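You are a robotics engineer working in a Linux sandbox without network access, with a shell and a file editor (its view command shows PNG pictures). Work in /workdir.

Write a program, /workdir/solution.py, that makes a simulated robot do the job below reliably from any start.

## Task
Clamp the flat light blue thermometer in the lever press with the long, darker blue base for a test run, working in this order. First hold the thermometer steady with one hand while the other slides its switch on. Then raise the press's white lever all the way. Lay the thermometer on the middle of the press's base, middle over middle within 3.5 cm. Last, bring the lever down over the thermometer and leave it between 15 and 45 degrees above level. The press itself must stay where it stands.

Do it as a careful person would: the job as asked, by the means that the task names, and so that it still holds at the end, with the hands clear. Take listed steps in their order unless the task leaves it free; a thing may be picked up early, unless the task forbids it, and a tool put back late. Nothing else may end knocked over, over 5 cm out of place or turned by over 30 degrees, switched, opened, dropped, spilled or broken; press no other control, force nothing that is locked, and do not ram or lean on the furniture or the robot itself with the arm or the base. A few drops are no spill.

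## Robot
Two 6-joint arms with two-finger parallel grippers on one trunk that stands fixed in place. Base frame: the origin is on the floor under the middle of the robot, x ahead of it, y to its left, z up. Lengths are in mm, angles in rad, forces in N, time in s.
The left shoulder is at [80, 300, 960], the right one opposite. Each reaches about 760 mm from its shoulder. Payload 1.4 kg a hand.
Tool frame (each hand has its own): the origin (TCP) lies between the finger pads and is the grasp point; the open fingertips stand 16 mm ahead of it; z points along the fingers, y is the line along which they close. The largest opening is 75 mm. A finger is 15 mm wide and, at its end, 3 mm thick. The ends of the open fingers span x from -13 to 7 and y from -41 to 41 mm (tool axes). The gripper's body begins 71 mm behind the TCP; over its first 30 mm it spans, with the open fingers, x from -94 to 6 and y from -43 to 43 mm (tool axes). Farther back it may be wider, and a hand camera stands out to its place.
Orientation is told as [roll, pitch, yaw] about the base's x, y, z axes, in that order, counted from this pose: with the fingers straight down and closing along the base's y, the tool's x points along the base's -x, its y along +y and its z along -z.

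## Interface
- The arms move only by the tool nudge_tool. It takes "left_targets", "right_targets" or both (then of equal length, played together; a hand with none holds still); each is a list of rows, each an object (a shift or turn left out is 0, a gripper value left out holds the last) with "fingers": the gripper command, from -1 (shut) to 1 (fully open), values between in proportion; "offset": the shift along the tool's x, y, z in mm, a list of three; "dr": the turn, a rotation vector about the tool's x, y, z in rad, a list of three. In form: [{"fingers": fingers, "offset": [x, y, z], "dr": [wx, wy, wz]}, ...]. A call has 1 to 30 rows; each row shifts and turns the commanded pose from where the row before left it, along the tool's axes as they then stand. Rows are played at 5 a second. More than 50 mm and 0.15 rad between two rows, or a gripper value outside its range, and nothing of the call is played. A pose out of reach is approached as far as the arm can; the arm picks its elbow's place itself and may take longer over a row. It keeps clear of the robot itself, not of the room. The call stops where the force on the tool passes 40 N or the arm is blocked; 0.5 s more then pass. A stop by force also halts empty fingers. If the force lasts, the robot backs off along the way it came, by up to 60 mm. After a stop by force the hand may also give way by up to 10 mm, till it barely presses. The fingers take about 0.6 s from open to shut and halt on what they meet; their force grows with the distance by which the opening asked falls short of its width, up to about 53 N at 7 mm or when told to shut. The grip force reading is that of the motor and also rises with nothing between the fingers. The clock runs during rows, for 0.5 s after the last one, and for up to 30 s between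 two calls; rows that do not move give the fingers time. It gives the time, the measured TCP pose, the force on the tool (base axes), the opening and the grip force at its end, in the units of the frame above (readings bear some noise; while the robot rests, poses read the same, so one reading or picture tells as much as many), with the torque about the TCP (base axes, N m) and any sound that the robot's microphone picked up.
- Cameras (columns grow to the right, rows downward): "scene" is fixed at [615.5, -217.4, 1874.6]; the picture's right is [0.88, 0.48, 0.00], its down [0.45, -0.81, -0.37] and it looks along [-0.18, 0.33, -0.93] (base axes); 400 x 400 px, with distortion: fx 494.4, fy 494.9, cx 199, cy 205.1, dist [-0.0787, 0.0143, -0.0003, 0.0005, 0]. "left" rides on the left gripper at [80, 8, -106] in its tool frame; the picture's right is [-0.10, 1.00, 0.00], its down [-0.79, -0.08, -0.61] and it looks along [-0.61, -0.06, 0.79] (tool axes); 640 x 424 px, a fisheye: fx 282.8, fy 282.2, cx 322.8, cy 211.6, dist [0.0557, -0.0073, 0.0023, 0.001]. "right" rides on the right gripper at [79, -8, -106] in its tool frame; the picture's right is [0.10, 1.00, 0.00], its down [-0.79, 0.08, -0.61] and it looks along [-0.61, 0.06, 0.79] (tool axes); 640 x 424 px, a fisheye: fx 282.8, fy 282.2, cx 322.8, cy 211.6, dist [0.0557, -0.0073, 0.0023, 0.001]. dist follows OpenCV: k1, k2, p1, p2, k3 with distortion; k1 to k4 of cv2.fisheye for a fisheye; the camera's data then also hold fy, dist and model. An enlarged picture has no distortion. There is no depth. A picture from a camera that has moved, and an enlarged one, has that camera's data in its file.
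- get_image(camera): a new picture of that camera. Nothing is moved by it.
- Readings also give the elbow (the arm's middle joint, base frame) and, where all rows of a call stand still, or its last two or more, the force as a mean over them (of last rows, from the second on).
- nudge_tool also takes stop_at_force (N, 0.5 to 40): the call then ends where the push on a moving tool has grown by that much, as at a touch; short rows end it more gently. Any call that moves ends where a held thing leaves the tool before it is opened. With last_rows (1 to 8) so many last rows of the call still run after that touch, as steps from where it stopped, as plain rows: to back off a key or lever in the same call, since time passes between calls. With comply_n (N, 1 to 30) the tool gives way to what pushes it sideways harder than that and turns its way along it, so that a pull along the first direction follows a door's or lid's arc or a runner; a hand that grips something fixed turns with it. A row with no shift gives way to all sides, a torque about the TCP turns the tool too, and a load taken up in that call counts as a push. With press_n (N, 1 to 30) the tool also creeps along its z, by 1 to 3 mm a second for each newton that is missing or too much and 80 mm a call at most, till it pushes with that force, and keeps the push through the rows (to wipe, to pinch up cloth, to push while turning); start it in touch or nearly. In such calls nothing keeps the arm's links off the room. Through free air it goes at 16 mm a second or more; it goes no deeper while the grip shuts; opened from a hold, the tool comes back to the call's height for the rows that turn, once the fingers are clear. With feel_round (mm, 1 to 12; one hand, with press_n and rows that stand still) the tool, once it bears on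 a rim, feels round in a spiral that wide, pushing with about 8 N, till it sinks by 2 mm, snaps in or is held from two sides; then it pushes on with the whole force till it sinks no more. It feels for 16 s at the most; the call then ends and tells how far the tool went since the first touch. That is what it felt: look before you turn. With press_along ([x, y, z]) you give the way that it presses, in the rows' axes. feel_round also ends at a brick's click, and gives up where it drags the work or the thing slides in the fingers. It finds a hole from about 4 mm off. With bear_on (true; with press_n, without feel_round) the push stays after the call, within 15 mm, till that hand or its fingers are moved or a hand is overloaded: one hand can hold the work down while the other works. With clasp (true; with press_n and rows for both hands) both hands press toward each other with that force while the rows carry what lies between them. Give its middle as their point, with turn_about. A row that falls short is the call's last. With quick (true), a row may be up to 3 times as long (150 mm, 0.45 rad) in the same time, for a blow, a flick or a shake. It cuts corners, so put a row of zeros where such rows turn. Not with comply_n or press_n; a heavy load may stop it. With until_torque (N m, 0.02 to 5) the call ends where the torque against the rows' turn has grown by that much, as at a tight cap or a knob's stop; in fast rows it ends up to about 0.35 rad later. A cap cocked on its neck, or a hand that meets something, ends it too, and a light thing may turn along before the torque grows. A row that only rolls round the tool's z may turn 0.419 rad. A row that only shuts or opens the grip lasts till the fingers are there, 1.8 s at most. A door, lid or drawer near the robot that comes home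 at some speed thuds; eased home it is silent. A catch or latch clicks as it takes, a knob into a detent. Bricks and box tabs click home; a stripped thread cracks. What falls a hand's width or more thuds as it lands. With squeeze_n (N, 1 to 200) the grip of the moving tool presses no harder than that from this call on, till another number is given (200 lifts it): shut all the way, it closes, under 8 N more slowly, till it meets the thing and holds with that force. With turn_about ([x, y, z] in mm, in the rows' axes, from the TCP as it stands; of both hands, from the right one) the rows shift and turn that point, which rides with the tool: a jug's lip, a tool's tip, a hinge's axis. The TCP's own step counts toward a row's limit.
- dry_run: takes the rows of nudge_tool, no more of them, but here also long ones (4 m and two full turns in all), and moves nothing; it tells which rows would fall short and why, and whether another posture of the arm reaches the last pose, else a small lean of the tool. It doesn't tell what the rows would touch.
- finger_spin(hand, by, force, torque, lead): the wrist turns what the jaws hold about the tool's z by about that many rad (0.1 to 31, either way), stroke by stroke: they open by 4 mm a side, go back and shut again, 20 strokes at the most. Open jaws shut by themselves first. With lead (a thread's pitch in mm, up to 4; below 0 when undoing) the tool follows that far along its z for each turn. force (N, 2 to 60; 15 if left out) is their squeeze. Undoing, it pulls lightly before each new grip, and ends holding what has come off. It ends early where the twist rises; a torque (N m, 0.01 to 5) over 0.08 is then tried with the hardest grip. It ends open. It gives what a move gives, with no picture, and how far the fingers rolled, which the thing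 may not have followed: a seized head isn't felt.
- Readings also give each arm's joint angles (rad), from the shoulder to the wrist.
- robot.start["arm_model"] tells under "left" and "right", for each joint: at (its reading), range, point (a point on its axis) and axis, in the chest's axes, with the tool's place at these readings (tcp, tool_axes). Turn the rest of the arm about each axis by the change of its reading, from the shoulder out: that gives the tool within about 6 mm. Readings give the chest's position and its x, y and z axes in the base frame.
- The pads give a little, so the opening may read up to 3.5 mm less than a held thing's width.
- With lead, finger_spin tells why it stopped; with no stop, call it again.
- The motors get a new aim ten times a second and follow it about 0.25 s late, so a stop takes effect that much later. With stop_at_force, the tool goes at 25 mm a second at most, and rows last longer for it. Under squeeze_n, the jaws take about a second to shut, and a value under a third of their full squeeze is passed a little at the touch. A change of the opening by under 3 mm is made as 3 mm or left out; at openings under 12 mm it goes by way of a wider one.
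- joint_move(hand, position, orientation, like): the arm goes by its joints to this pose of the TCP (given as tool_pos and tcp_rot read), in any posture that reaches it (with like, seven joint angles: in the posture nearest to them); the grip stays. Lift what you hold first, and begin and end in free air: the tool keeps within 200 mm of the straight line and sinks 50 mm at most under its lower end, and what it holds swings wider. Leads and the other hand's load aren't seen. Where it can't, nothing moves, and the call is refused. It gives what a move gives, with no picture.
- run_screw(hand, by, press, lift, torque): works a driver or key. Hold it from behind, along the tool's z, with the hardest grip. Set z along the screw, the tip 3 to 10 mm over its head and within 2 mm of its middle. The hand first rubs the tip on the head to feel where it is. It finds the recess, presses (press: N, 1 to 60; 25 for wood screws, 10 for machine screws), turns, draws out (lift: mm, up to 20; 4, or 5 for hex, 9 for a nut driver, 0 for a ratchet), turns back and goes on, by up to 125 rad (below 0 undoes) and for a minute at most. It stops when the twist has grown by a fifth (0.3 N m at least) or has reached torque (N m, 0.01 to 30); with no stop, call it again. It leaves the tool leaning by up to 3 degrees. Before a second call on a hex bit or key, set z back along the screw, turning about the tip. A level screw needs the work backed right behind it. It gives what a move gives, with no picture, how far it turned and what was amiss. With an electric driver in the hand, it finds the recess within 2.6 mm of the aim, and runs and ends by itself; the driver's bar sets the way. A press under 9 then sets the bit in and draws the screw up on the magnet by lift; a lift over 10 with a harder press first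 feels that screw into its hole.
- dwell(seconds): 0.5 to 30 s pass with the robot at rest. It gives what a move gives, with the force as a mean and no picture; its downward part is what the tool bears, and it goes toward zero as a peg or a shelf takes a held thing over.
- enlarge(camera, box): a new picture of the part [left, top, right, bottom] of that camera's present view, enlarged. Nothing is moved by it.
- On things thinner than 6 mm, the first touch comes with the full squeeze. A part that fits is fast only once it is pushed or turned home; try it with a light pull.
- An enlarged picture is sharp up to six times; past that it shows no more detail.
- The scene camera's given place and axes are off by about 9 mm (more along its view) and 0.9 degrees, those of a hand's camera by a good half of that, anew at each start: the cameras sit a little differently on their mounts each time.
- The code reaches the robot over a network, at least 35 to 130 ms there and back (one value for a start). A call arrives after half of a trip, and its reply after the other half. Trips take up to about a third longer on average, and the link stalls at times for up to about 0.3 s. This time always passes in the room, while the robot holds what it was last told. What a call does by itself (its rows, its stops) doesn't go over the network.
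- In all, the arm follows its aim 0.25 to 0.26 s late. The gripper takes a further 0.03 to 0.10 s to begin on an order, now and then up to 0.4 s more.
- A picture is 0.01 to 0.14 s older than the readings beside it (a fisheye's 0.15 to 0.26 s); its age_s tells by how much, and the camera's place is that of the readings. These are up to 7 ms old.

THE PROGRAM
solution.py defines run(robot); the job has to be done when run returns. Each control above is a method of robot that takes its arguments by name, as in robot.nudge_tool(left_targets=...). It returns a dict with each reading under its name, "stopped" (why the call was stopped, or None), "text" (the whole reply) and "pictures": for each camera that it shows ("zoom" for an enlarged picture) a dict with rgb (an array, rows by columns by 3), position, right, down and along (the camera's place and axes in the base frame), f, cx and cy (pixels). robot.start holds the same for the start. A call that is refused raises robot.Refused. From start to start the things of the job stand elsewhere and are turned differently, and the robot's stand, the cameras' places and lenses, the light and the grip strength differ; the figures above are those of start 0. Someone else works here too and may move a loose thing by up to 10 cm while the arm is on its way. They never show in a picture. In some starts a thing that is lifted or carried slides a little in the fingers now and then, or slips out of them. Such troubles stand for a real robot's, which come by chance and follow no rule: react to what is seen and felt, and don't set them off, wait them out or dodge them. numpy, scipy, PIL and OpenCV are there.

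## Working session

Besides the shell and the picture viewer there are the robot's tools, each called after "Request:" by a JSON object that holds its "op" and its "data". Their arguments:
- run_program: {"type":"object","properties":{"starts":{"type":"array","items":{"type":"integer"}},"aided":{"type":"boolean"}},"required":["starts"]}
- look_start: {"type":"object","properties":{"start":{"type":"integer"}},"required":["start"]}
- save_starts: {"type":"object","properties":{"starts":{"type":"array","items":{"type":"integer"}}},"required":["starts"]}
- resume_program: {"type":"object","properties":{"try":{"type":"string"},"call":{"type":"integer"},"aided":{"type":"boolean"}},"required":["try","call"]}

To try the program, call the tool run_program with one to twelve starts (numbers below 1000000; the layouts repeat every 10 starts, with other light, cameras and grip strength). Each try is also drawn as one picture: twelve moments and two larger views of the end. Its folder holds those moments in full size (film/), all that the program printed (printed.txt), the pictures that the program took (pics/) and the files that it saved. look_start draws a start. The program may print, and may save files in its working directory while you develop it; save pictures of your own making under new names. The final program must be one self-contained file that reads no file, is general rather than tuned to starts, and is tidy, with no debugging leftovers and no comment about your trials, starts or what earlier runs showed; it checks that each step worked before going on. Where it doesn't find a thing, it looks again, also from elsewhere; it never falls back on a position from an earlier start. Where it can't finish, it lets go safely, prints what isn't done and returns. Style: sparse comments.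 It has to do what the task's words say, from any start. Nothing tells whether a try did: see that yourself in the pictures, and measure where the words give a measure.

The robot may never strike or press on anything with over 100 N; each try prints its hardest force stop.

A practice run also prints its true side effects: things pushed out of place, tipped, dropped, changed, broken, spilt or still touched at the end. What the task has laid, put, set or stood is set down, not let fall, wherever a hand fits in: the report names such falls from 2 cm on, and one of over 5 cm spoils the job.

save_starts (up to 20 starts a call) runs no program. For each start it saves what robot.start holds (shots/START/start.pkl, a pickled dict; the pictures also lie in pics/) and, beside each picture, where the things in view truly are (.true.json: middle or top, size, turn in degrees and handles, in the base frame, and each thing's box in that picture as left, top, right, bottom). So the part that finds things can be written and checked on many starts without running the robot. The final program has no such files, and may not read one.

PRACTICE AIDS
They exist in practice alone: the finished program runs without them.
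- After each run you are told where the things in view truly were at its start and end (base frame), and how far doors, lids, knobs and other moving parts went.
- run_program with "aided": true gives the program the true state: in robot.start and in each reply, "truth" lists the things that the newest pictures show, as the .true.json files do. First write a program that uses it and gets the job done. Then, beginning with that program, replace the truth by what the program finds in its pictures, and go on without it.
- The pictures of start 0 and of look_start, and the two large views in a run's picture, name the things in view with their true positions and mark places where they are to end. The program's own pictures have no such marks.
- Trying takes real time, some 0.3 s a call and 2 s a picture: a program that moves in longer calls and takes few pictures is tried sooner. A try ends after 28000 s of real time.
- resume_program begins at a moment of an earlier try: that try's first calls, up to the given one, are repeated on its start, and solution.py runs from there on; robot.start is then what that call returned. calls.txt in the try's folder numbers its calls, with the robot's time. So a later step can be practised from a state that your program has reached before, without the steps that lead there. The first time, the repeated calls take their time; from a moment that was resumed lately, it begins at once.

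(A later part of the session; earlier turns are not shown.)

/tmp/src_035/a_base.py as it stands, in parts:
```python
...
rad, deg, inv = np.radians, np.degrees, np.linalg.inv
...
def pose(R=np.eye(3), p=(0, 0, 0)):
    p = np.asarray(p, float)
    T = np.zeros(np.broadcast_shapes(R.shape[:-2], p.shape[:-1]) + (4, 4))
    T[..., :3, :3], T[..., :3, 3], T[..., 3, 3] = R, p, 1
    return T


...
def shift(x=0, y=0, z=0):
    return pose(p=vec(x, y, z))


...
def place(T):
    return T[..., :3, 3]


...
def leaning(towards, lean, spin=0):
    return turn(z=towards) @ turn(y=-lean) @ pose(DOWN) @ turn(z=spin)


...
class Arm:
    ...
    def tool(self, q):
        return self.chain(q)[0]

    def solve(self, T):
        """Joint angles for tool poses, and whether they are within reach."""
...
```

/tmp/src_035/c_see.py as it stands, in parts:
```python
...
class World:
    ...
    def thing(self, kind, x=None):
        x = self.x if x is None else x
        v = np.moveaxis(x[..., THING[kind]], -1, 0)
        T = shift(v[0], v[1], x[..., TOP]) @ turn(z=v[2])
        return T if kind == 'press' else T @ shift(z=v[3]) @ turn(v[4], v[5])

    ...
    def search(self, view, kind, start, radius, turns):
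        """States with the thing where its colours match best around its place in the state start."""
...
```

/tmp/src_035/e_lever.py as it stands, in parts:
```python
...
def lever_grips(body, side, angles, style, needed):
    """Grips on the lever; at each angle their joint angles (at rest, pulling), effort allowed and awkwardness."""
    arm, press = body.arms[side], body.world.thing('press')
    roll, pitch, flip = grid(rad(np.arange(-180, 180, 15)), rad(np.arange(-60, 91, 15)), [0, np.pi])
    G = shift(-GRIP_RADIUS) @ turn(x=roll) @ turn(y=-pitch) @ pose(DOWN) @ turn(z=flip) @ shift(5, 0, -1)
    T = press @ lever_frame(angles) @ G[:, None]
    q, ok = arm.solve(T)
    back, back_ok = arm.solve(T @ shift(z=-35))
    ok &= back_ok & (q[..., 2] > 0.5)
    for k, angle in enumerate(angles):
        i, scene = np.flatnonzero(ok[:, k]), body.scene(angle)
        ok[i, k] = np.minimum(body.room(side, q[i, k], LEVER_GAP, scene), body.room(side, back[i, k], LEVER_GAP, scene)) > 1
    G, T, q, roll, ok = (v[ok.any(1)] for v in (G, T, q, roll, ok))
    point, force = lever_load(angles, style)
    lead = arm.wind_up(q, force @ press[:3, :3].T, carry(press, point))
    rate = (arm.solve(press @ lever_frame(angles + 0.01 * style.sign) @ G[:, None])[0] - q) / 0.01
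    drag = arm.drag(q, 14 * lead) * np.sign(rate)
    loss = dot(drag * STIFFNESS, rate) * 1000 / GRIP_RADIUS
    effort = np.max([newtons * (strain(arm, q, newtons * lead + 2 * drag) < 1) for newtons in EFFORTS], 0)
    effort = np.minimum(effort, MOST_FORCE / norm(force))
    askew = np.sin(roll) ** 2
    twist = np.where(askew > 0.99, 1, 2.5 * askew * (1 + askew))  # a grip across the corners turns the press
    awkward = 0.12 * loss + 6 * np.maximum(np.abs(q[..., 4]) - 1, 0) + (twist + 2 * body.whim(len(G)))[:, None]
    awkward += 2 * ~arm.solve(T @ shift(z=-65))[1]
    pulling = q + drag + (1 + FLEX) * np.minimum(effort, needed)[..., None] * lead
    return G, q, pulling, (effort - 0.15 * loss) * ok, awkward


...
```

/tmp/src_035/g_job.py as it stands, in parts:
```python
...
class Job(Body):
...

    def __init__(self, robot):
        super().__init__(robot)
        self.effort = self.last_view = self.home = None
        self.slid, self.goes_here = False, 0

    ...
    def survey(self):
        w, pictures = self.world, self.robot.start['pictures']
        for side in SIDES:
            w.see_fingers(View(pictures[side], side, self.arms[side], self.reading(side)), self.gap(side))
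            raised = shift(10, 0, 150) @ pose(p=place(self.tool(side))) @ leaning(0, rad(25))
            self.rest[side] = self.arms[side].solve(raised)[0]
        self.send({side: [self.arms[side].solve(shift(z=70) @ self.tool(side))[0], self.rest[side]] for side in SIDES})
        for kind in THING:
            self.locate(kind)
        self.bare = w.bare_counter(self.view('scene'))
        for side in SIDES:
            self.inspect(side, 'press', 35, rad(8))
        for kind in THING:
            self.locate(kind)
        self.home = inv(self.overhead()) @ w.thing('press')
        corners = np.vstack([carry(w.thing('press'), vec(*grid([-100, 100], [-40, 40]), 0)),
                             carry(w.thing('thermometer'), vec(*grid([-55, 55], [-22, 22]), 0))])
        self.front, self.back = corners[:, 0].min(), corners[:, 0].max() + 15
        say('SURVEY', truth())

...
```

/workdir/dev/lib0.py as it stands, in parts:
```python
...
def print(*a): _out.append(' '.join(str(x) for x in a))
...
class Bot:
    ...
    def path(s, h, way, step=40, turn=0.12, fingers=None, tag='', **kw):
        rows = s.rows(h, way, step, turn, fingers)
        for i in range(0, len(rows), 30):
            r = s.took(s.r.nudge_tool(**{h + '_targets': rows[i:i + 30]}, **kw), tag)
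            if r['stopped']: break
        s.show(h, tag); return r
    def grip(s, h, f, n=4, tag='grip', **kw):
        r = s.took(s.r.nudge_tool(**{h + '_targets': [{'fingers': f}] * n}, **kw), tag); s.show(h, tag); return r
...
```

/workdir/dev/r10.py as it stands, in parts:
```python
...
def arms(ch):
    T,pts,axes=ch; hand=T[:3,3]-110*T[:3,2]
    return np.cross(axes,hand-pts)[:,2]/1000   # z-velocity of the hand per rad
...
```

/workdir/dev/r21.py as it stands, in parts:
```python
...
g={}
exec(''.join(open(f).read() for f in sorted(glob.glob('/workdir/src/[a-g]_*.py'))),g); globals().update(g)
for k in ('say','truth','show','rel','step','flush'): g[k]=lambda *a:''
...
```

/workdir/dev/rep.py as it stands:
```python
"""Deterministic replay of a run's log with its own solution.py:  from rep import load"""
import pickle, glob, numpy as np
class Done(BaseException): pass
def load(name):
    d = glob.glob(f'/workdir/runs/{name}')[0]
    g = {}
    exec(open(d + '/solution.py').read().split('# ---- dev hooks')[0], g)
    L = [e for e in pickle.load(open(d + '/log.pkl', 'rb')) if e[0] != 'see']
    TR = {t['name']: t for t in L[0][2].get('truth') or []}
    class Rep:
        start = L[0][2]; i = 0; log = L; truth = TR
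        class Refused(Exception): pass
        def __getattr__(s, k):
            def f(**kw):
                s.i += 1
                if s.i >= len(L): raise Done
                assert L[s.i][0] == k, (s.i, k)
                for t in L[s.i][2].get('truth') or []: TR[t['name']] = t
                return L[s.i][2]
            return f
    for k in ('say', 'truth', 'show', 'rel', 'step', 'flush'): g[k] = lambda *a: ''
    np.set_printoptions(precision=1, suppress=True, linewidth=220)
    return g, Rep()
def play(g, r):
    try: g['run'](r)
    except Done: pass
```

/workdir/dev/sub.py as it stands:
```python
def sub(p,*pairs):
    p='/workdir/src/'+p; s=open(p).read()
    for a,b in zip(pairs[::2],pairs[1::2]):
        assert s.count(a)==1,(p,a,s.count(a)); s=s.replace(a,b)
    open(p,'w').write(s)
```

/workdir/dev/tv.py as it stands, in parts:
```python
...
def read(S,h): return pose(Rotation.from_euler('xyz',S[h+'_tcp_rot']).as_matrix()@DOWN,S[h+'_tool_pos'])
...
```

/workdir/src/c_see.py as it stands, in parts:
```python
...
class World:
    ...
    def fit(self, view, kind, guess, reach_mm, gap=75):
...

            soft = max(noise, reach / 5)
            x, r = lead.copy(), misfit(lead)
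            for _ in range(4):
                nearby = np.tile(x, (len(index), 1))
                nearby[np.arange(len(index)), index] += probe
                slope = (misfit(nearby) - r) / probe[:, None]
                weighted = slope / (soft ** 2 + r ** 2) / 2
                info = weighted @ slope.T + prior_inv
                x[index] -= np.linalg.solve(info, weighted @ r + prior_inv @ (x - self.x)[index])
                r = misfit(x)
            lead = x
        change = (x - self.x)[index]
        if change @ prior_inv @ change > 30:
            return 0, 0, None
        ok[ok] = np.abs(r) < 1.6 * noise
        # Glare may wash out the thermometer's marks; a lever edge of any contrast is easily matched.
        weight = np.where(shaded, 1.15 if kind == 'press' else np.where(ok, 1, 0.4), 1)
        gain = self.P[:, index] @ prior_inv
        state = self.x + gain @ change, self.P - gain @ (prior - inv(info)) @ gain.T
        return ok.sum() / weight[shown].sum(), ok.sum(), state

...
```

```bash
cd /workdir && grep -n "" runs/035_start289/out.txt | sed -n '/display/,/STROKE 14/p' | cut -c1-220 | head -70; cat dev/r23.py; cat dev/r25.py
```

```text
58:  display 1.12 |T th 433 -193 891 y-170 t0 sw13.0 pr 480 98 910 y57 t0 L-0.0
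59:STROKE 0.01 [20r l29 h20 a1.2 s3 W30- sl0] [40r l23 h22 a2.0 s16 W23- sl40] [80r l22 h20 a2.4 s19 W25+ sl0] gz [ 0.  -0.3 -1. ] hz [ 0.2 -0.8 -0.5]
60:  !! 64 ['right hand out of reach, approached as far as the arm can: row 21 (row 21: the arm would meet the other arm; short by 14.0 mm and 0.017 rad)']
61:  !! 65 ['right hand out of reach, approached as far as the arm can: row 1 (row 1: the arm would meet the other arm; short by 17.0 mm and 0.017 rad)']
62:  !! 66 ['right hand out of reach, approached as far as the arm can: row 1 (row 1: the arm would meet the other arm; short by 20.0 mm and 0.017 rad)']
63:  !! 68 ['right hand out of reach, approached as far as the arm can: row 1 (row 1: the arm would meet the other arm; short by 13.0 mm and 0.0 rad)']
64:FAILED the right hand was held up on its way |T th 433 -193 891 y-170 t0 sw13.0 pr 480 100 910 y56 t0 L-0.0
65:  see 71 scene press True (0.95, 173) moved [1.5 1.  0. ] [ 0.   0.  -0.5] at [467.8  96.4 879.3] 55.3 j-0.0
66:  see 71 scene press True (0.87, 160) moved [ 1.   0.9 -0.1] [ 0.   0.  -0.4] at [467.5  95.9 879.2] 55.4 j-0.1
67:  see 71 scene press True (0.93, 171) moved [ 0.2 -0.  -0. ] [ 0.  0. -0.] at [467.7  96.1 879.2] 55.3 j-0.1
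68:  see 72 scene therm True (0.91, 120) moved [0.5 0.2 0.1] [-0.  -0.  -0.1] at [ 416.8 -196.8  879.2] -80.6 j-0.1
69:  see 72 scene therm True (0.89, 117) moved [ 0.1  0.  -0.3] [-0.1 -0.1 -0. ] at [ 416.4 -196.6  880.9] -80.6 j-0.1
70:STROKE 0.0 [20r l29 h20 a1.6 s3 W30- sl0] [40r l25 h20 a2.1 s14 W28- sl25] [80r l20 h18 a2.9 s21 W24+ sl25] gz [ 0.  -0.3 -1. ] hz [ 0.2 -0.8 -0.5]
71:  !! 73 ['right hand out of reach, approached as far as the arm can: row 18 (row 18: the arm would meet the other arm; short by 21.0 mm and 0.052 rad)']
72:  !! 74 ['right hand out of reach, approached as far as the arm can: row 1 (row 1: the arm would meet the other arm; short by 19.0 mm and 0.017 rad)']
73:  !! 77 ['right hand out of reach, approached as far as the arm can: row 2 (row 2: the arm would meet the other arm; short by 8.0 mm and 0.0 rad)']
74:FAILED the right hand was held up on its way |T th 433 -193 891 y-170 t0 sw13.0 pr 480 101 910 y56 t0 L-0.0
75:  see 80 scene press True (0.9, 165) moved [ 1.3  1.1 -0. ] [ 0.   0.  -0.6] at [467.5  97.7 879.4] 54.7 j-0.1
76:  see 80 scene press True (0.88, 161) moved [ 1.   1.1 -0. ] [ 0.   0.  -0.5] at [467.3  97.5 879.3] 54.8 j-0.1
77:  see 80 scene press True (0.95, 174) moved [ 0.1  0.  -0. ] [ 0.  0. -0.] at [467.4  97.6 879.3] 54.8 j-0.2
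78:  see 81 scene therm True (0.95, 126) moved [0.4 0.2 0.1] [-0. -0. -0.] at [ 416.7 -196.9  879.3] -80.6 j-0.2
79:  see 81 scene therm True (0.9, 119) moved [ 0.1  0.  -0.4] [-0.1 -0.1 -0. ] at [ 416.4 -196.7  880.6] -80.7 j-0.2
80:STROKE 0.0 [20r l29 h24 a1.2 s1 W29- sl25] [40r l23 h20 a2.9 s8 W31- sl40] [80r l26 h18 a2.8 s24 W24+ sl0] gz [ 0.  -0.3 -1. ] hz [ 0.2 -0.8 -0.5]
81:  !! 83 ['right hand out of reach, approached as far as the arm can: row 2 (row 2: the arm would meet the other arm; short by 16.0 mm and 0.035 rad)']
82:FAILED it found no way there; nothing moved |T th 433 -193 891 y-170 t0 sw13.0 pr 478 110 910 y53 t0 L-0.0
83:  see 86 scene press True (0.93, 171) moved [ 0.8 -2.9  0. ] [0.  0.  1.6] at [470.3  96.5 879.5] 56.4 j-0.1
84:  see 86 scene press False (0.0, 0) moved [0. 0. 0.] [ 0. -0. -0.] at [467.4  97.5 879.5] 54.8 j-0.2
85:  see 86 scene press True (0.96, 175) moved [-0.   0.   0.1] [ 0.  0. -0.] at [470.3  96.5 879.5] 56.4 j-0.0
86:  see 87 scene therm True (0.9, 119) moved [0.2 0.2 0.2] [-0.  -0.1 -0. ] at [ 416.6 -196.8  879.5] -80.7 j-0.0
87:  see 87 scene therm True (0.9, 119) moved [ 0.1  0.  -0.3] [-0.  -0.1 -0. ] at [ 416.4 -196.9  880.3] -80.7 j-0.0
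88:STROKE 0.0 [10l l25 h22 a3.9 s11 W23- sl25] [50r l21 h20 a3.7 s11 W28- sl40] [80r l19 h20 a2.8 s48 W25+ sl0] gz [ 0.7  0.2 -0.7] hz [-0.2 -0.8 -0.6]
89:  see 90 left press True (0.77, 105) moved [-8.8  2.3 -5. ] [ 0.8  0.9 -1. ] at [471.6  94.5 878.7] 56.3 j-0.1
90:  see 92 left press True (0.84, 94) moved [ 2.  -0.7  1.7] [-0.2 -0.3  0.3] at [472.   94.1 878.8] 56.3 j-0.1
91:  approach left True
92:  hold [-54.5   4.1  14.2 -55.8   5.2   8.9] [3.7, -1.9, 19.6] |T th 433 -193 891 y-170 t0 sw13.0 pr 482 100 910 y57 t0 L-0.0
93:  see 100 right press True (0.86, 78) moved [12.5  0.5 16.2] [-0.1 -2.   0.1] at [471.6  93.2 880.6] 56.1 j-0.1
94:  see 102 right press True (0.87, 77) moved [ 0.9 -1.1  0.6] [-0.1 -0.1 -0.4] at [471.5  93.2 880.5] 55.9 j-0.1
95:  approach right True
96:  grip 23.8 |T th 433 -193 891 y-170 t0 sw13.0 pr 482 100 910 y57 t0 L-0.0
97:  n15 0:2 0:4 0:7 0:10 0:14 0:15 0:19 0:22 14:22 most 27 astray [-2.4 -3.6] drift [ 1.1 -0.2  0.2] rot [ -0.9 -10.3  -1. ] ft [22. 23.] tilt 0 dL 1 slip 0.0
98:  see 124 left press True (0.7, 78) moved [2.7 3.7 0.2] [-0.  -0.1  1.9] at [469.8  97.2 880.7] 57.7 j14.5
99:  see 129 scene press True (0.94, 179) moved [ 0.1 -1.7 -0. ] [-0.   0.   0.1] at [471.3  96.3 880.7] 57.9 j14.4
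100:  see 129 scene press True (0.92, 174) moved [ 0.1 -1.7  0. ] [-0.   0.   0.1] at [471.3  96.1 881.8] 57.8 j14.5
101:  see 129 scene press True (0.93, 177) moved [-0. -0.  0.] [-0.  0.  0.] at [471.3  96.1 881.8] 57.8 j14.4
102:  see 130 scene therm True (0.95, 125) moved [-0.   0.1  0.1] [-0.  -0.1  0. ] at [ 415.6 -200.4  881.8] -81.1 j14.4
103:  see 130 scene therm True (0.92, 121) moved [ 0.1  0.  -0.1] [-0. -0. -0.] at [ 415.5 -200.5  882. ] -81.1 j14.4
104:  END 14.37 |T th 433 -193 891 y-170 t0 sw13.0 pr 482 104 910 y59 t0 L14.5
105:STROKE 14.37 [33r l27 h26 a2.6 s4 W28- sl25] [80r l22 h20 a3.4 s9 W25+ sl0] gz [-0.3 -0.5 -0.8] hz [ 0.7  0.4 -0.6]
import sys,pickle,numpy as np
np.set_printoptions(precision=1,suppress=True,linewidth=220)
L=pickle.load(open(f'/workdir/runs/{sys.argv[1]}/log.pkl','rb')); a,b=map(int,sys.argv[2].split('-')); i=-1
for k,kw,rep in L:
    if k=='see':
        if a<=i<=b and kw[0]=='step': s=kw[1]; print('      eff %.1f ang %.1f astray %.1f %.1f drift'%(s[0],s[2],s[3],s[4]),np.array(s[5:8]))
        continue
    i+=1
    if a<=i<=b and 'left_tool_pos' in rep:
        T={t['name']:t for t in rep.get('truth') or []}; p=T.get('pill crusher',{})
        n=len(kw.get('left_targets') or kw.get('right_targets') or [])
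        print(i,k[:5],n,'L',np.array(rep['left_tool_pos']).round(),np.array(rep['left_ft_force']).round(),'R',np.array(rep['right_tool_pos']).round(),np.array(rep['right_ft_force']).round(),p.get('centre'),p.get('yaw'),p.get('tilt'),T.get('pill crusher lever',{}).get('now'))
import sys, pickle, numpy as np
np.set_printoptions(precision=1, suppress=True, linewidth=200)
L = pickle.load(open(f'/workdir/runs/{sys.argv[1]}/log.pkl','rb'))
want = [int(v) for v in sys.argv[2].split(',')]
n = -1; k = -1; instroke = False; tr = {}
for kind, kw, rep in L:
    if kind != 'see':
        n += 1
        for t in rep.get('truth') or []: tr[t['name']] = t
        last = rep
    if kind == 'see' and kw[0] == 'step':
        if not instroke or n - lastn > 3: k += 1; p0 = np.array(tr['pill crusher']['centre'], float); y0 = np.radians(tr['pill crusher']['yaw'])
        instroke = True; lastn = n
        if k in want:
            s = kw[1]; p = np.array(tr['pill crusher']['centre'], float) - p0
            d = [p[0]*np.cos(y0)+p[1]*np.sin(y0), -p[0]*np.sin(y0)+p[1]*np.cos(y0)]
            print(k, n, 'eff %.1f most %.1f ang %.1f' % tuple(s[:3]), 'astray', np.array(s[3:5]), 'drift', np.array(s[5:8]), 'true L', tr['pill crusher lever']['now'], 'press', np.array(d), 'yaw', tr['pill crusher']['yaw'], 'tilt', tr['pill crusher']['tilt'], 'slip %.1f' % s[-1])
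```

```bash
cd /workdir && python dev/r23.py 035_start289 60-85; python - <<'EOF'
import pickle
L=[e for e in pickle.load(open('/workdir/runs/035_start289/log.pkl','rb')) if e[0]!='see']
print(L[64][2]['text'][:900])
EOF
```

```text
60 nudge 3 L [ 331.  302. 1043.] [2. 0. 2.] R [ 434. -227.  923.] [-1. -0. -1.] [480.0, 98.0, 910.0] 57.0 0 -0.0
61 nudge 16 L [ 331.  302. 1043.] [ 2. -0.  2.] R [ 334. -295. 1041.] [ 2. -1.  3.] [480.0, 98.0, 910.0] 57.0 0 -0.0
63 nudge 4 L [ 330.  303. 1042.] [2. 1. 1.] R [ 335. -296. 1041.] [ 2. -1.  1.] [480.0, 98.0, 910.0] 57.0 0 -0.0
64 nudge 21 L [ 330.  303. 1042.] [ 1. -0.  0.] R [411.  80. 960.] [-1. -7.  4.] [480.0, 100.0, 910.0] 56.0 0 -0.0
65 nudge 1 L [ 330.  303. 1042.] [1. 1. 1.] R [411.  80. 960.] [-2. -6.  3.] [480.0, 100.0, 910.0] 56.0 0 -0.0
66 nudge 5 L [ 330.  303. 1042.] [0. 0. 0.] R [411.  80. 960.] [-1. -6.  3.] [480.0, 100.0, 910.0] 56.0 0 -0.0
67 joint 0 L [ 330.  302. 1042.] [1. 0. 0.] R [412.  78. 961.] [-2. -7. -1.] [480.0, 100.0, 910.0] 56.0 0 -0.0
68 nudge 3 L [ 330.  303. 1042.] [1. 0. 0.] R [411.  78. 962.] [1. 1. 0.] [480.0, 100.0, 910.0] 56.0 0 -0.0
69 nudge 18 L [ 330.  302. 1042.] [2. 0. 1.] R [ 338. -296. 1033.] [4. 1. 4.] [480.0, 100.0, 910.0] 56.0 0 -0.0
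70 joint 0 L [ 330.  303. 1042.] [ 1. -0.  0.] R [ 337. -296. 1032.] [-1.  1. -1.] [480.0, 100.0, 910.0] 56.0 0 -0.0
73 nudge 18 L [ 330.  302. 1042.] [ 0.  0. -0.] R [414.  80. 960.] [ 4. 12.  7.] [480.0, 101.0, 910.0] 56.0 0 -0.0
74 nudge 1 L [ 330.  303. 1042.] [ 1. -1.  0.] R [414.  80. 960.] [2. 5. 5.] [480.0, 101.0, 910.0] 56.0 0 -0.0
75 nudge 2 L [ 330.  303. 1042.] [-0.  1.  0.] R [419.  67. 962.] [ 3. 13.  1.] [480.0, 101.0, 910.0] 56.0 0 -0.0
76 joint 0 L [ 330.  303. 1042.] [1. 1. 0.] R [418.  68. 961.] [0. 1. 1.] [480.0, 101.0, 910.0] 56.0 0 -0.0
77 nudge 4 L [ 330.  303. 1042.] [ 1.  0. -0.] R [408.  72. 974.] [-2. -9. -2.] [480.0, 101.0, 910.0] 56.0 0 -0.0
78 nudge 17 L [ 330.  303. 1042.] [ 1. -1.  1.] R [ 334. -296. 1038.] [2. 0. 3.] [480.0, 101.0, 910.0] 56.0 0 -0.0
79 joint 0 L [ 330.  303. 1042.] [0. 0. 0.] R [ 334. -296. 1038.] [-0.  0.  0.] [480.0, 101.0, 910.0] 56.0 0 -0.0
82 nudge 18 L [ 329.  303. 1042.] [ 1. -0. -0.] R [405.  85. 956.] [ -3. -13.   4.] [478.0, 110.0, 910.0] 53.0 0 -0.0
83 nudge 2 L [ 329.  303. 1042.] [ 1.  0. -0.] R [406.  85. 957.] [-0.  1.  3.] [478.0, 110.0, 910.0] 53.0 0 -0.0
84 nudge 18 L [ 329.  302. 1042.] [ 0. -1.  0.] R [ 336. -294. 1033.] [5. 2. 4.] [482.0, 100.0, 910.0] 57.0 0 -0.0
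85 joint 0 L [ 329.  303. 1042.] [ 0. -0.  0.] R [ 336. -294. 1033.] [0. 1. 1.] [482.0, 100.0, 910.0] 57.0 0 -0.0
t: 141.3
left_tool_pos: [330.3, 302.6, 1042.3]
left_tcp_rot: [0.007, -0.498, -0.037]
left_ft_force: [0.6, -0.4, 0.1]
left_ft_torque: [0.03, 0.0, -0.05]
left_finger_gap: 56.4
left_grasp_force: 0.0
left_joint angles: [-0.014, -0.272, 0.0, 1.843, 1.073, 1.553, -0.044]
left_elbow: [8.8, 298.9, 1214.1]
right_tool_pos: [411.1, 79.6, 960.2]
right_tcp_rot: [-1.038, -0.555, 0.958]
right_ft_force: [-1.2, -6.6, 3.9]
right_ft_torque: [-0.11, 0.02, -0.02]
right_finger_gap: 0.0
right_grasp_force: 41.9
right_joint angles: [1.105, 0.96, 0.0, 0.794, 1.075, 2.672, 0.278]
right_elbow: [166.1, -89.0, 1111.1]
right hand out of reach, approached as far as the arm can: row 21 (row 21: the arm would meet the other arm; short by 14.0 mm and 0.017 rad)
right joints allow a turn about the tool's z of: [1.745, 0.0]
chest position: [-0.0, -0.2, 960.1]
chest axes: [[1.0, 0.0, 0.0], [0.0, 1.0, 0.0], [0.0, 0.0, 1.0]]
```

```bash
cd /workdir && python dev/r25.py 035_start270 1 | cut -c1-170; ls runs/035_start270 runs/035_start270/film | head -40
```

```text
1 131 eff 13.6 most 28.8 ang 13.9 astray [-1.2  0.1] drift [ 0.5 -0.3  0.4] true L 15.0 press [0. 0.] yaw -24.0 tilt 1 slip 0.0
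1 132 eff 15.6 most 28.8 ang 15.1 astray [-1.5  0.4] drift [ 0.6 -0.1  0.9] true L 16.0 press [0.5 1.3] yaw -23.0 tilt 2 slip 0.0
1 133 eff 15.4 most 28.8 ang 17.3 astray [-1.2  1. ] drift [ 0.4 -0.2  1.2] true L 18.3 press [0.5 1.3] yaw -23.0 tilt 2 slip 0.0
1 134 eff 15.0 most 28.8 ang 20.3 astray [-1.3  1.4] drift [0.3 0.  1.4] true L 21.5 press [0.1 2.2] yaw -22.0 tilt 3 slip 0.0
1 135 eff 15.0 most 28.8 ang 24.1 astray [-1.4  3.3] drift [ 0.4 -0.2  2. ] true L 25.1 press [1.  2.6] yaw -22.0 tilt 3 slip 0.0
1 136 eff 14.7 most 28.0 ang 27.6 astray [-0.5  3.7] drift [ 0.4 -0.3  2. ] true L 28.8 press [0.6 3.6] yaw -21.0 tilt 4 slip 0.0
1 137 eff 14.7 most 25.8 ang 30.7 astray [-0.2  4.6] drift [ 0.4 -0.4  2.1] true L 32.0 press [0.6 3.6] yaw -20.0 tilt 4 slip 0.0
1 138 eff 15.0 most 25.8 ang 34.1 astray [-0.1  5. ] drift [ 0.3 -0.7  1.9] true L 35.1 press [1.1 4.9] yaw -19.0 tilt 3 slip 0.0
1 139 eff 15.1 most 24.8 ang 37.7 astray [-0.4  5.9] drift [ 0.2 -0.6  1.9] true L 38.7 press [0.7 5.8] yaw -16.0 tilt 4 slip 0.0
1 140 eff 15.0 most 23.2 ang 41.7 astray [0.4 5.6] drift [-0.5 -0.7  1.5] true L 42.5 press [1.3 9.3] yaw -13.0 tilt 2 slip 0.0
runs/035_start270:
calls.txt
film
film.png
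log.pkl
out.txt
pics
printed.txt
solution.py

runs/035_start270/film:
00_0s.png
01_14s.png
02_44s.png
03_81s.png
04_102s.png
05_157s.png
06_195s.png
07_268s.png
08_348s.png
09_460s.png
10_572s.png
11_702s.png
```

```bash
cd /workdir && cat dev/fake.py; cat dev/r28.py | head -30; cat dev/r26.py | head -30
```

```text
import sys,pickle,runpy,os,numpy as np
os.chdir('/tmp')
class R:
    start=pickle.load(open('/workdir/shots/3/start.pkl','rb'))
    def __getattr__(s,k): return lambda **kw: {}
runpy.run_path('/workdir/solution.py')['run'](R()); print('ok')
import sys; sys.path.insert(0,'/workdir/dev')
from rep import *
import time
g, r = load(sys.argv[1])
Job=g['Job']; old=Job.footing; View=g['View']; inv=g['inv']; carry=g['carry']; THING=g['THING']
out=[]
def new(self, side):
    res=old(self, side); w=self.world; t0=time.process_time()
    view=View(r.log[r.i][2]['pictures'][side], side, self.arms[side], self.reading(side)); view.q=self.q(side)-self.offset(side)
    for arm in g['SIDES']:
        c,ra=self.balls(arm); n=g['HAND'] if arm==side else len(ra)
        view.hide(carry(inv(w.camera(view)), c[:n]), ra[:n])
    known=w.x, w.P.copy()
    w.P[THING['press'], THING['press']] += np.square([7, 7, 0.04, 0.08])
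    po=dict(w.postures); J=g['JOINTS'][side]; w.P[J,J]+=float(sys.argv[2])*g['ARM_DRIFT']**2; rec=[]; ad=w.adopt
    w.adopt=lambda *a: rec.append(ad(*a)) or rec[-1]
    w.see(view,'press',15,np.radians(4),0.52); del w.adopt; w.postures=po; sh=rec[0]; fits=[(0,0)]
    seat=carry(inv(w.thing('press')), self.tip(side)[None])[0]; w.x,w.P=known
    T=r.truth['pill crusher']; P=g['shift'](*T['centre'])@g['turn'](z=np.radians(T['yaw']))
    print(r.i, side[0], 'L%.0f'%np.degrees(w.x[34]), '%.2f'%sh, seat, 'true', carry(inv(P), self.tip(side)[None])[0][:2], 'cpu %.1f'%(time.process_time()-t0))
    return res
Job.footing=new
play(g,r)
import sys; sys.path.insert(0,'/workdir/dev')
from rep import *
g, r = load(sys.argv[1]); upto=int(sys.argv[2])
Job=g['Job']; park=Job.park; last={}
def spy(self, side):
    park(self, side)
    lag=np.degrees(self.aim[side]-self.reading(side))
    if side not in last or np.abs(lag-last[side]).max()>0.5: print(r.i, side, lag, 'drag', np.degrees(self.arms[side].drag(self.reading(side))))
    last[side]=lag
    if r.i>upto: raise Done
Job.park=spy
play(g,r)
```

```bash
cd /workdir && cat > dev/pl.py <<'EOF'
import sys, glob, pickle, time, numpy as np
def build(src='/workdir/src'):
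    g = {}
    exec(''.join(open(f).read() for f in sorted(glob.glob(src + '/[a-g]_*.py'))), g)
    for k in ('say', 'truth', 'show', 'rel', 'step', 'flush'): g[k] = lambda *a: ''
    np.set_printoptions(precision=1, suppress=True, linewidth=220)
    return g
PRESS = [(572,123,-22),(572,193,-64),(489,163,134),(555,36,13),(488,40,-72),(542,139,104),(541,2,29),(514,56,22),(609,78,35),(480,98,57)]
BACK = [650,650,620,655,600,600,650,630,700,600]
def body(g, n, d=(0,0,0), out=0):
    class R: start = pickle.load(open(f'/workdir/shots/{n}/start.pkl', 'rb'))
    j = g['Job'](R()); w = j.world; x, y, a = np.add(PRESS[n % 10], d)
    w.x[30:35] = 880, x, y, np.radians(a), 0; w.x[35:38] = x - 50, -200, 0
    c = g['carry'](w.thing('press'), g['vec'](*g['grid']([-100, 100], [-40, 40]), 0)); j.front, j.back = c[:, 0].min(), c[:, 0].max() + 15
    for s in g['SIDES']:
        T = g['shift'](10, out * (1 if s == 'left' else -1), 150) @ g['pose'](p=g['place'](j.tool(s))) @ g['leaning'](0, np.radians(25))
        j.rest[s] = j.arms[s].solve(T)[0]
    return j
EOF
cat > /tmp/t1.py <<'EOF'
import sys; sys.path.insert(0,'/workdir/dev')
from pl import *
g=build()
for n in map(int,sys.argv[1].split(',')):
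  j=body(g,n,(-10,-2,0)); rests=[body(g,n,out=o).rest for o in (0,60,110)]
  for side in g['SIDES']:
    o=g['OTHER'][side]; R=[]
    for st in g['STYLES'][:2]+g['STYLES'][3:4]:
        ang=np.radians([0,10,20,30]) if st.sign>0 else np.radians([80,60,40])
        H,q,*_=g['holds'](j,side,ang,st)
        if not len(H): continue
        T=j.world.thing('press')@H@g['shift'](z=-30); b=g['arm_balls'](j.arms[side],j.arms[side].solve(T)[0],0)
        R.append([g['apart'](b,g['arm_balls'](j.arms[o],r[o],60)) for r in rests])
    if R: R=np.hstack(R); print(n,side,R.shape[1],(R<25).sum(1),R.min(1))
EOF
export OMP_NUM_THREADS=1; (python /tmp/t1.py 0,1,2,3,4 > /tmp/o1 2>&1 & python /tmp/t1.py 5,6,7,8,9 > /tmp/o2 2>&1; wait); cat /tmp/o1 /tmp/o2
```

```text
0 left 950 [0 0 0] [188.4 241.2 285.8]
0 right 701 [23  0  0] [ -0.4  54.9 102.5]
1 left 911 [0 0 0] [261.4 316.  362.6]
1 right 122 [6 0 0] [ 6.1 39.9 80.8]
2 left 535 [0 0 0] [171.7 224.9 269.5]
2 right 582 [0 0 0] [ 31.3  90.1 137.1]
3 left 876 [0 0 0] [ 39.4  96.3 143.9]
3 right 921 [4 0 0] [ 22.   78.9 127.2]
4 left 933 [0 0 0] [ 94.1 149.7 196.6]
4 right 571 [76  0  0] [-28.3  27.3  74.5]
5 left 625 [0 0 0] [131.9 183.1 228.4]
5 right 608 [1 0 0] [ 25.   76.8 122.3]
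6 left 849 [1 0 0] [ 24.6  80.5 127.6]
6 right 943 [0 0 0] [ 76.3 125.7 170.7]
7 left 881 [0 0 0] [ 56.5 112.1 159.5]
7 right 937 [23  0  0] [  7.9  65.3 113.1]
8 left 807 [0 0 0] [ 82.7 139.6 186.9]
8 right 765 [0 0 0] [ 37.5  94.5 142.2]
9 left 768 [0 0 0] [ 74.1 130.9 178.7]
9 right 913 [66  0  0] [-18.5  40.1  86.4]
```

```bash
cd /workdir && python dev/st.py 028,029,030,031,032,033,034,035 2>/dev/null > /tmp/st_all.txt; python - <<'EOF'
import re, numpy as np, collections
C=collections.defaultdict(list)
for l in open('/tmp/st_all.txt'):
    m=re.search(r'(\d+)>(\d+)(\w) .* W(\d+)([+-]) sl(\d+) at .* eff (\d+)/(\d+)/(\d+) to -?\d+ tilt (-?\d+) d (-?\d+),(-?\d+),(-?\d+) \[(.*?)\]',l)
    if not m: continue
    gz=np.array([float(v if v not in('.','-.') else 0) for v in m[14].split()])
    if abs(gz[0])>0.98: roll=-1
    else: roll=round(np.degrees(np.arctan2(abs(gz[1]),abs(gz[2])))/15)*15
    up=int(m[2])>int(m[1])
    C[up,roll,m[5]].append((int(m[10]),abs(int(m[13])),np.hypot(int(m[11]),int(m[12])),l.split()[0]))
for k in sorted(C):
    v=C[k]; a=np.array([e[:3] for e in v],float)
    print(k,len(v),'tilt mean %.1f max %d | yaw mean %.1f max %d | d mean %.1f max %d'%(a[:,0].mean(),a[:,0].max(),a[:,1].mean(),a[:,1].max(),a[:,2].mean(),a[:,2].max()),[e[3] for e in v if e[1]>=4])
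EOF
```

```text
(False, -1, '+') 2 tilt mean 0.0 max 0 | yaw mean 0.0 max 0 | d mean 0.5 max 1 []
(False, -1, '-') 5 tilt mean 0.0 max 0 | yaw mean 0.2 max 1 | d mean 0.2 max 1 []
(False, 0, '+') 10 tilt mean 0.2 max 1 | yaw mean 0.3 max 1 | d mean 1.2 max 2 []
(False, 0, '-') 8 tilt mean 0.0 max 0 | yaw mean 0.1 max 1 | d mean 0.6 max 1 []
(False, 15, '+') 14 tilt mean 0.0 max 0 | yaw mean 0.1 max 1 | d mean 1.4 max 8 []
(False, 15, '-') 13 tilt mean 0.0 max 0 | yaw mean 0.2 max 2 | d mean 1.0 max 9 []
(False, 30, '+') 10 tilt mean 0.0 max 0 | yaw mean 0.7 max 6 | d mean 1.7 max 12 ['033/240']
(False, 30, '-') 9 tilt mean 0.0 max 0 | yaw mean 0.1 max 1 | d mean 0.2 max 1 []
(False, 45, '+') 5 tilt mean 0.0 max 0 | yaw mean 0.4 max 1 | d mean 1.0 max 2 []
(False, 45, '-') 2 tilt mean 0.0 max 0 | yaw mean 1.0 max 2 | d mean 1.0 max 2 []
(False, 60, '+') 2 tilt mean 0.0 max 0 | yaw mean 0.5 max 1 | d mean 1.6 max 2 []
(False, 60, '-') 2 tilt mean 0.0 max 0 | yaw mean 1.0 max 2 | d mean 1.6 max 3 []
(False, 75, '+') 1 tilt mean 0.0 max 0 | yaw mean 1.0 max 1 | d mean 2.0 max 2 []
(False, 75, '-') 3 tilt mean 0.0 max 0 | yaw mean 2.3 max 4 | d mean 3.0 max 5 ['034/240']
(False, 90, '+') 3 tilt mean 0.0 max 0 | yaw mean 0.0 max 0 | d mean 0.0 max 0 []
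(False, 90, '-') 24 tilt mean 0.0 max 0 | yaw mean 0.4 max 1 | d mean 0.8 max 2 []
(True, -1, '-') 7 tilt mean 0.0 max 0 | yaw mean 0.9 max 3 | d mean 2.1 max 4 []
(True, 0, '+') 10 tilt mean 0.1 max 1 | yaw mean 0.9 max 1 | d mean 6.8 max 13 []
(True, 0, '-') 8 tilt mean 0.2 max 1 | yaw mean 0.6 max 1 | d mean 5.2 max 14 []
(True, 15, '+') 19 tilt mean 0.2 max 1 | yaw mean 1.7 max 5 | d mean 5.0 max 12 ['032/262']
(True, 15, '-') 44 tilt mean 0.4 max 2 | yaw mean 0.7 max 6 | d mean 2.9 max 31 ['031/265']
(True, 30, '+') 22 tilt mean 0.0 max 1 | yaw mean 0.7 max 5 | d mean 6.8 max 44 ['031/265', '031/265']
(True, 30, '-') 11 tilt mean 0.0 max 0 | yaw mean 0.5 max 2 | d mean 0.7 max 2 []
(True, 45, '+') 6 tilt mean 0.0 max 0 | yaw mean 1.8 max 6 | d mean 9.9 max 51 ['031/265']
(True, 45, '-') 17 tilt mean 0.1 max 1 | yaw mean 0.2 max 1 | d mean 1.0 max 3 []
(True, 60, '+') 2 tilt mean 0.0 max 0 | yaw mean 0.5 max 1 | d mean 1.2 max 1 []
(True, 60, '-') 9 tilt mean 0.0 max 0 | yaw mean 0.7 max 1 | d mean 0.8 max 1 []
(True, 75, '+') 1 tilt mean 0.0 max 0 | yaw mean 0.0 max 0 | d mean 0.0 max 0 []
(True, 75, '-') 15 tilt mean 1.1 max 4 | yaw mean 3.5 max 13 | d mean 3.9 max 15 ['028/230', '033/240', '034/240', '034/270', '035/270']
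(True, 90, '+') 31 tilt mean 0.0 max 1 | yaw mean 0.3 max 2 | d mean 1.3 max 5 []
(True, 90, '-') 6 tilt mean 0.0 max 0 | yaw mean 0.7 max 1 | d mean 2.2 max 4 []
```

```bash
cd /workdir && rm -rf /tmp/srcB && cp -r src /tmp/srcB && python - <<'EOF'
p='/tmp/srcB/e_lever.py'; s=open(p).read()
a="    twist = np.where(askew > 0.99, 1, 2.5 * askew * (1 + askew))"
assert a in s
s=s.replace(a,"    twist = np.select([askew > 0.99, askew > 0.9], [1, 12], 2.5 * askew)")
open(p,'w').write(s)
EOF
cat > /tmp/t2.py <<'EOF'
import sys; sys.path.insert(0,'/workdir/dev')
from pl import *
g=build(sys.argv[1])
for n,d,a0,need in [(0,(0,0,0),0,20),(0,(0,0,-2),14,26),(0,(-8,0,0),14,24),(0,(8,5,0),14,24),(0,(0,0,0),31,23),(0,(-5,-8,0),25,23)]:
    j=body(g,n,d); p=g['plan_stroke'](j,np.radians(a0),np.radians(80),need); print(n,d,a0,g['plan_stroke'].info,p.grip[:3,2],flush=True)
EOF
export OMP_NUM_THREADS=1; (python /tmp/t2.py /workdir/src > /tmp/o1 2>&1 & python /tmp/t2.py /tmp/srcB > /tmp/o2 2>&1; wait); cat /tmp/o1; echo; cat /tmp/o2
```

```text
0 (0, 0, 0) 0 [10r l27 h20 a3.4 s17 W21- sl25] [40r l20 h18 a4.8 s9 W21- sl40] [80l l17 h20 a2.7 s18 W26+ sl0] [ 0.7 -0.4 -0.6]
0 (0, 0, -2) 14 [42r l19 h18 a5.1 s5 W20- sl40] [80l l17 h20 a2.6 s27 W27+ sl0] [ 0.9 -0.5 -0. ]
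0 (-8, 0, 0) 14 [42r l20 h18 a4.9 s14 W21- sl40] [80l l17 h22 a2.6 s14 W28+ sl0] [ 0.7 -0.7 -0. ]
0 (8, 5, 0) 14 [42r l19 h18 a5.1 s17 W20- sl40] [80l l17 h20 a2.9 s18 W26+ sl0] [ 0.9 -0.5 -0. ]
0 (0, 0, 0) 31 [41r l20 h18 a4.9 s26 W21- sl40] [80l l17 h20 a2.7 s20 W26+ sl0] [ 0.7 -0.7 -0. ]
0 (-5, -8, 0) 25 [43r l19 h20 a5.1 s42 W21- sl40] [80l l17 h22 a2.6 s17 W28+ sl0] [ 0.7 -0.7 -0. ]

0 (0, 0, 0) 0 [10r l27 h20 a3.3 s17 W21- sl25] [40r l20 h18 a4.8 s9 W21- sl40] [80l l17 h20 a2.7 s18 W26+ sl0] [ 0.7 -0.4 -0.6]
0 (0, 0, -2) 14 [42r l19 h18 a5.1 s5 W20- sl40] [80l l17 h20 a2.6 s27 W27+ sl0] [ 0.9 -0.5 -0. ]
0 (-8, 0, 0) 14 [42r l20 h18 a4.9 s14 W21- sl40] [80l l17 h22 a2.6 s14 W28+ sl0] [ 0.7 -0.7 -0. ]
0 (8, 5, 0) 14 [42r l19 h18 a5.1 s17 W20- sl40] [80l l17 h20 a2.9 s18 W26+ sl0] [ 0.9 -0.5 -0. ]
0 (0, 0, 0) 31 [41r l20 h18 a4.9 s26 W21- sl40] [80l l17 h20 a2.7 s20 W26+ sl0] [ 0.7 -0.7 -0. ]
0 (-5, -8, 0) 25 [43r l19 h20 a5.1 s42 W21- sl40] [80l l17 h22 a2.6 s17 W28+ sl0] [ 0.7 -0.7 -0. ]
```

```bash
cd /workdir && cat > dev/r32.py <<'EOF'
import sys; sys.path.insert(0,'/workdir/dev')
from rep import *
g, r = load(sys.argv[1]); old = g['plan_stroke']; n = [0]; last = int(sys.argv[2])
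alts = []
for src in sys.argv[3:]:
    h = dict(g); exec(open(src + '/e_lever.py').read(), h); alts.append(h)
def plan(body, *a):
    import copy
    n[0] += 1
    if n[0] == last:
        st = copy.deepcopy(body.rng)
        print('press', body.world.x[30:35], np.degrees(body.world.x[33]), 'th', body.world.x[35:38], a)
        for h in alts:
            body.rng = copy.deepcopy(st); p = h['plan_stroke'](body, *a); print(h['plan_stroke'].info, p.grip[:3, 2], flush=True)
        raise Done
    return old(body, *a)
old.info = ''; plan.info = ''
g['plan_stroke'] = plan; play(g, r)
EOF
export OMP_NUM_THREADS=1; (python dev/r32.py 035_start270 2 src /tmp/srcB > /tmp/o1 2>&1 & python dev/r32.py 034_start240 2 src /tmp/srcB > /tmp/o2 2>&1; wait); cat /tmp/o1; echo; cat /tmp/o2
```

```text
press [878.6 590.3 121.9   5.9   0.2] 336.1049846408354 th [ 542.3 -191.6   -1.4] (np.float64(0.2458332469854666), np.float64(1.3962634015954636), np.float64(25.558266147790135))
[42r l20 h18 a8.2 s11 W18- sl40] [80l l16 h20 a2.9 s23 W26+ sl0] [ 0.7 -0.7  0.2]
[42r l18 h18 a5.5 s13 W18- sl40] [80l l16 h20 a2.9 s23 W26+ sl0] [ 0.9 -0.5 -0. ]

press [876.8 588.3 117.2   5.9   0.4] 337.5120558033644 th [ 539.2 -125.7   -1.4] (np.float64(0.3608962071811634), np.float64(1.3962634015954636), np.float64(21.31603911492376))
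[40r l24 h16 a4.6 s13 W17+ sl0] [80l l17 h20 a3.0 s23 W26+ sl0] [ 0.9 -0.5 -0. ]
[40r l24 h16 a4.6 s13 W17+ sl0] [80l l17 h20 a3.0 s23 W26+ sl0] [ 0.9 -0.5 -0. ]
```

```bash
cd /workdir && python - <<'EOF'
import sys; sys.path.insert(0,'/workdir/dev')
from sub import sub
sub('e_lever.py', """    askew = np.sin(roll) ** 2
    twist = np.where(askew > 0.99, 1, 2.5 * askew * (1 + askew))  # a grip across the corners turns the press
""", """    # A grip across the lever's corners rolls the press.
    twist = np.interp(np.abs(np.sin(roll)), [0, 0.26, 0.5, 0.87, 0.97, 1], [0, 0.2, 0.8, 3, 10, 1])
""")
sub('g_job.py', """            raised = shift(10, 0, 150) @ pose(p=place(self.tool(side))) @ leaning(0, rad(25))
""", """            raised = shift(10, 80 if side == 'left' else -80, 150) @ pose(p=place(self.tool(side))) @ leaning(0, rad(25))
""")
EOF
cat > dev/final.py <<'EOF'
import glob, re, ast
s = ''.join(open(f).read() for f in sorted(glob.glob('/workdir/src/[a-g]_*.py')))
s = ''.join(l for l in s.splitlines(True) if not re.match(r'\s*(say\(|plan_stroke\.info|plan_leg\.info)', l))
s, n = re.subn(r'(Stroke\(holder, H, weight, friction, G\[least\.argmax\(\)\], style, angles\[j\]\)), .*', r'\1', s); assert n == 1
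tree = ast.parse(s)
assert not re.search(r'\b(say|truth|show|flush|info)\b', s.replace('info = weighted', '').replace('solve(info', '').replace('inv(info)', ''))
names = [n.id for n in ast.walk(tree) if isinstance(n, ast.Name) and isinstance(n.ctx, ast.Load)] + [n.attr for n in ast.walk(tree) if isinstance(n, ast.Attribute) and isinstance(n.ctx, ast.Load)]
for f in ast.walk(tree):
    if isinstance(f, ast.FunctionDef):
        loads = {n.id for n in ast.walk(f) if isinstance(n, ast.Name) and isinstance(n.ctx, ast.Load)}
        stores = {n.id for n in ast.walk(f) if isinstance(n, ast.Name) and isinstance(n.ctx, ast.Store)} | {a.arg for a in f.args.args}
        if stores - loads - {'_', 'self'}: print('unused in', f.name, stores - loads - {'_', 'self'})
        if f.name not in names and f.name not in ('run', '__init__'): print('unused function', f.name)
for n in tree.body:
    if isinstance(n, ast.Assign):
        for t in ast.walk(n):
            if isinstance(t, ast.Name) and isinstance(t.ctx, ast.Store) and t.id not in names: print('unused global', t.id)
for n in ast.walk(tree):
    if isinstance(n, ast.Attribute) and isinstance(n.ctx, ast.Store) and n.attr not in names: print('unused attribute', n.attr)
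print(len(s.splitlines()), 'lines; longest', sorted((len(l), i + 1) for i, l in enumerate(s.splitlines()))[-8:])
open('/workdir/final.py', 'w').write(s)
EOF
python dev/final.py; sed -n '/^class Job/,$p' final.py
```

```text
Traceback (most recent call last):
  File "/workdir/dev/final.py", line 6, in <module>
    assert not re.search(r'\b(say|truth|show|flush|info)\b', s.replace('info = weighted', '').replace('solve(info', '').replace('inv(info)', ''))
           ^^^^^^^^^^^^^^^^^^^^^^^^^^^^^^^^^^^^^^^^^^^^^^^^^^^^^^^^^^^^^^^^^^^^^^^^^^^^^^^^^^^^^^^^^^^^^^^^^^^^^^^^^^^^^^^^^^^^^^^^^^^^^^^^^^^^^^
AssertionError
sed: can't read final.py: No such file or directory
```

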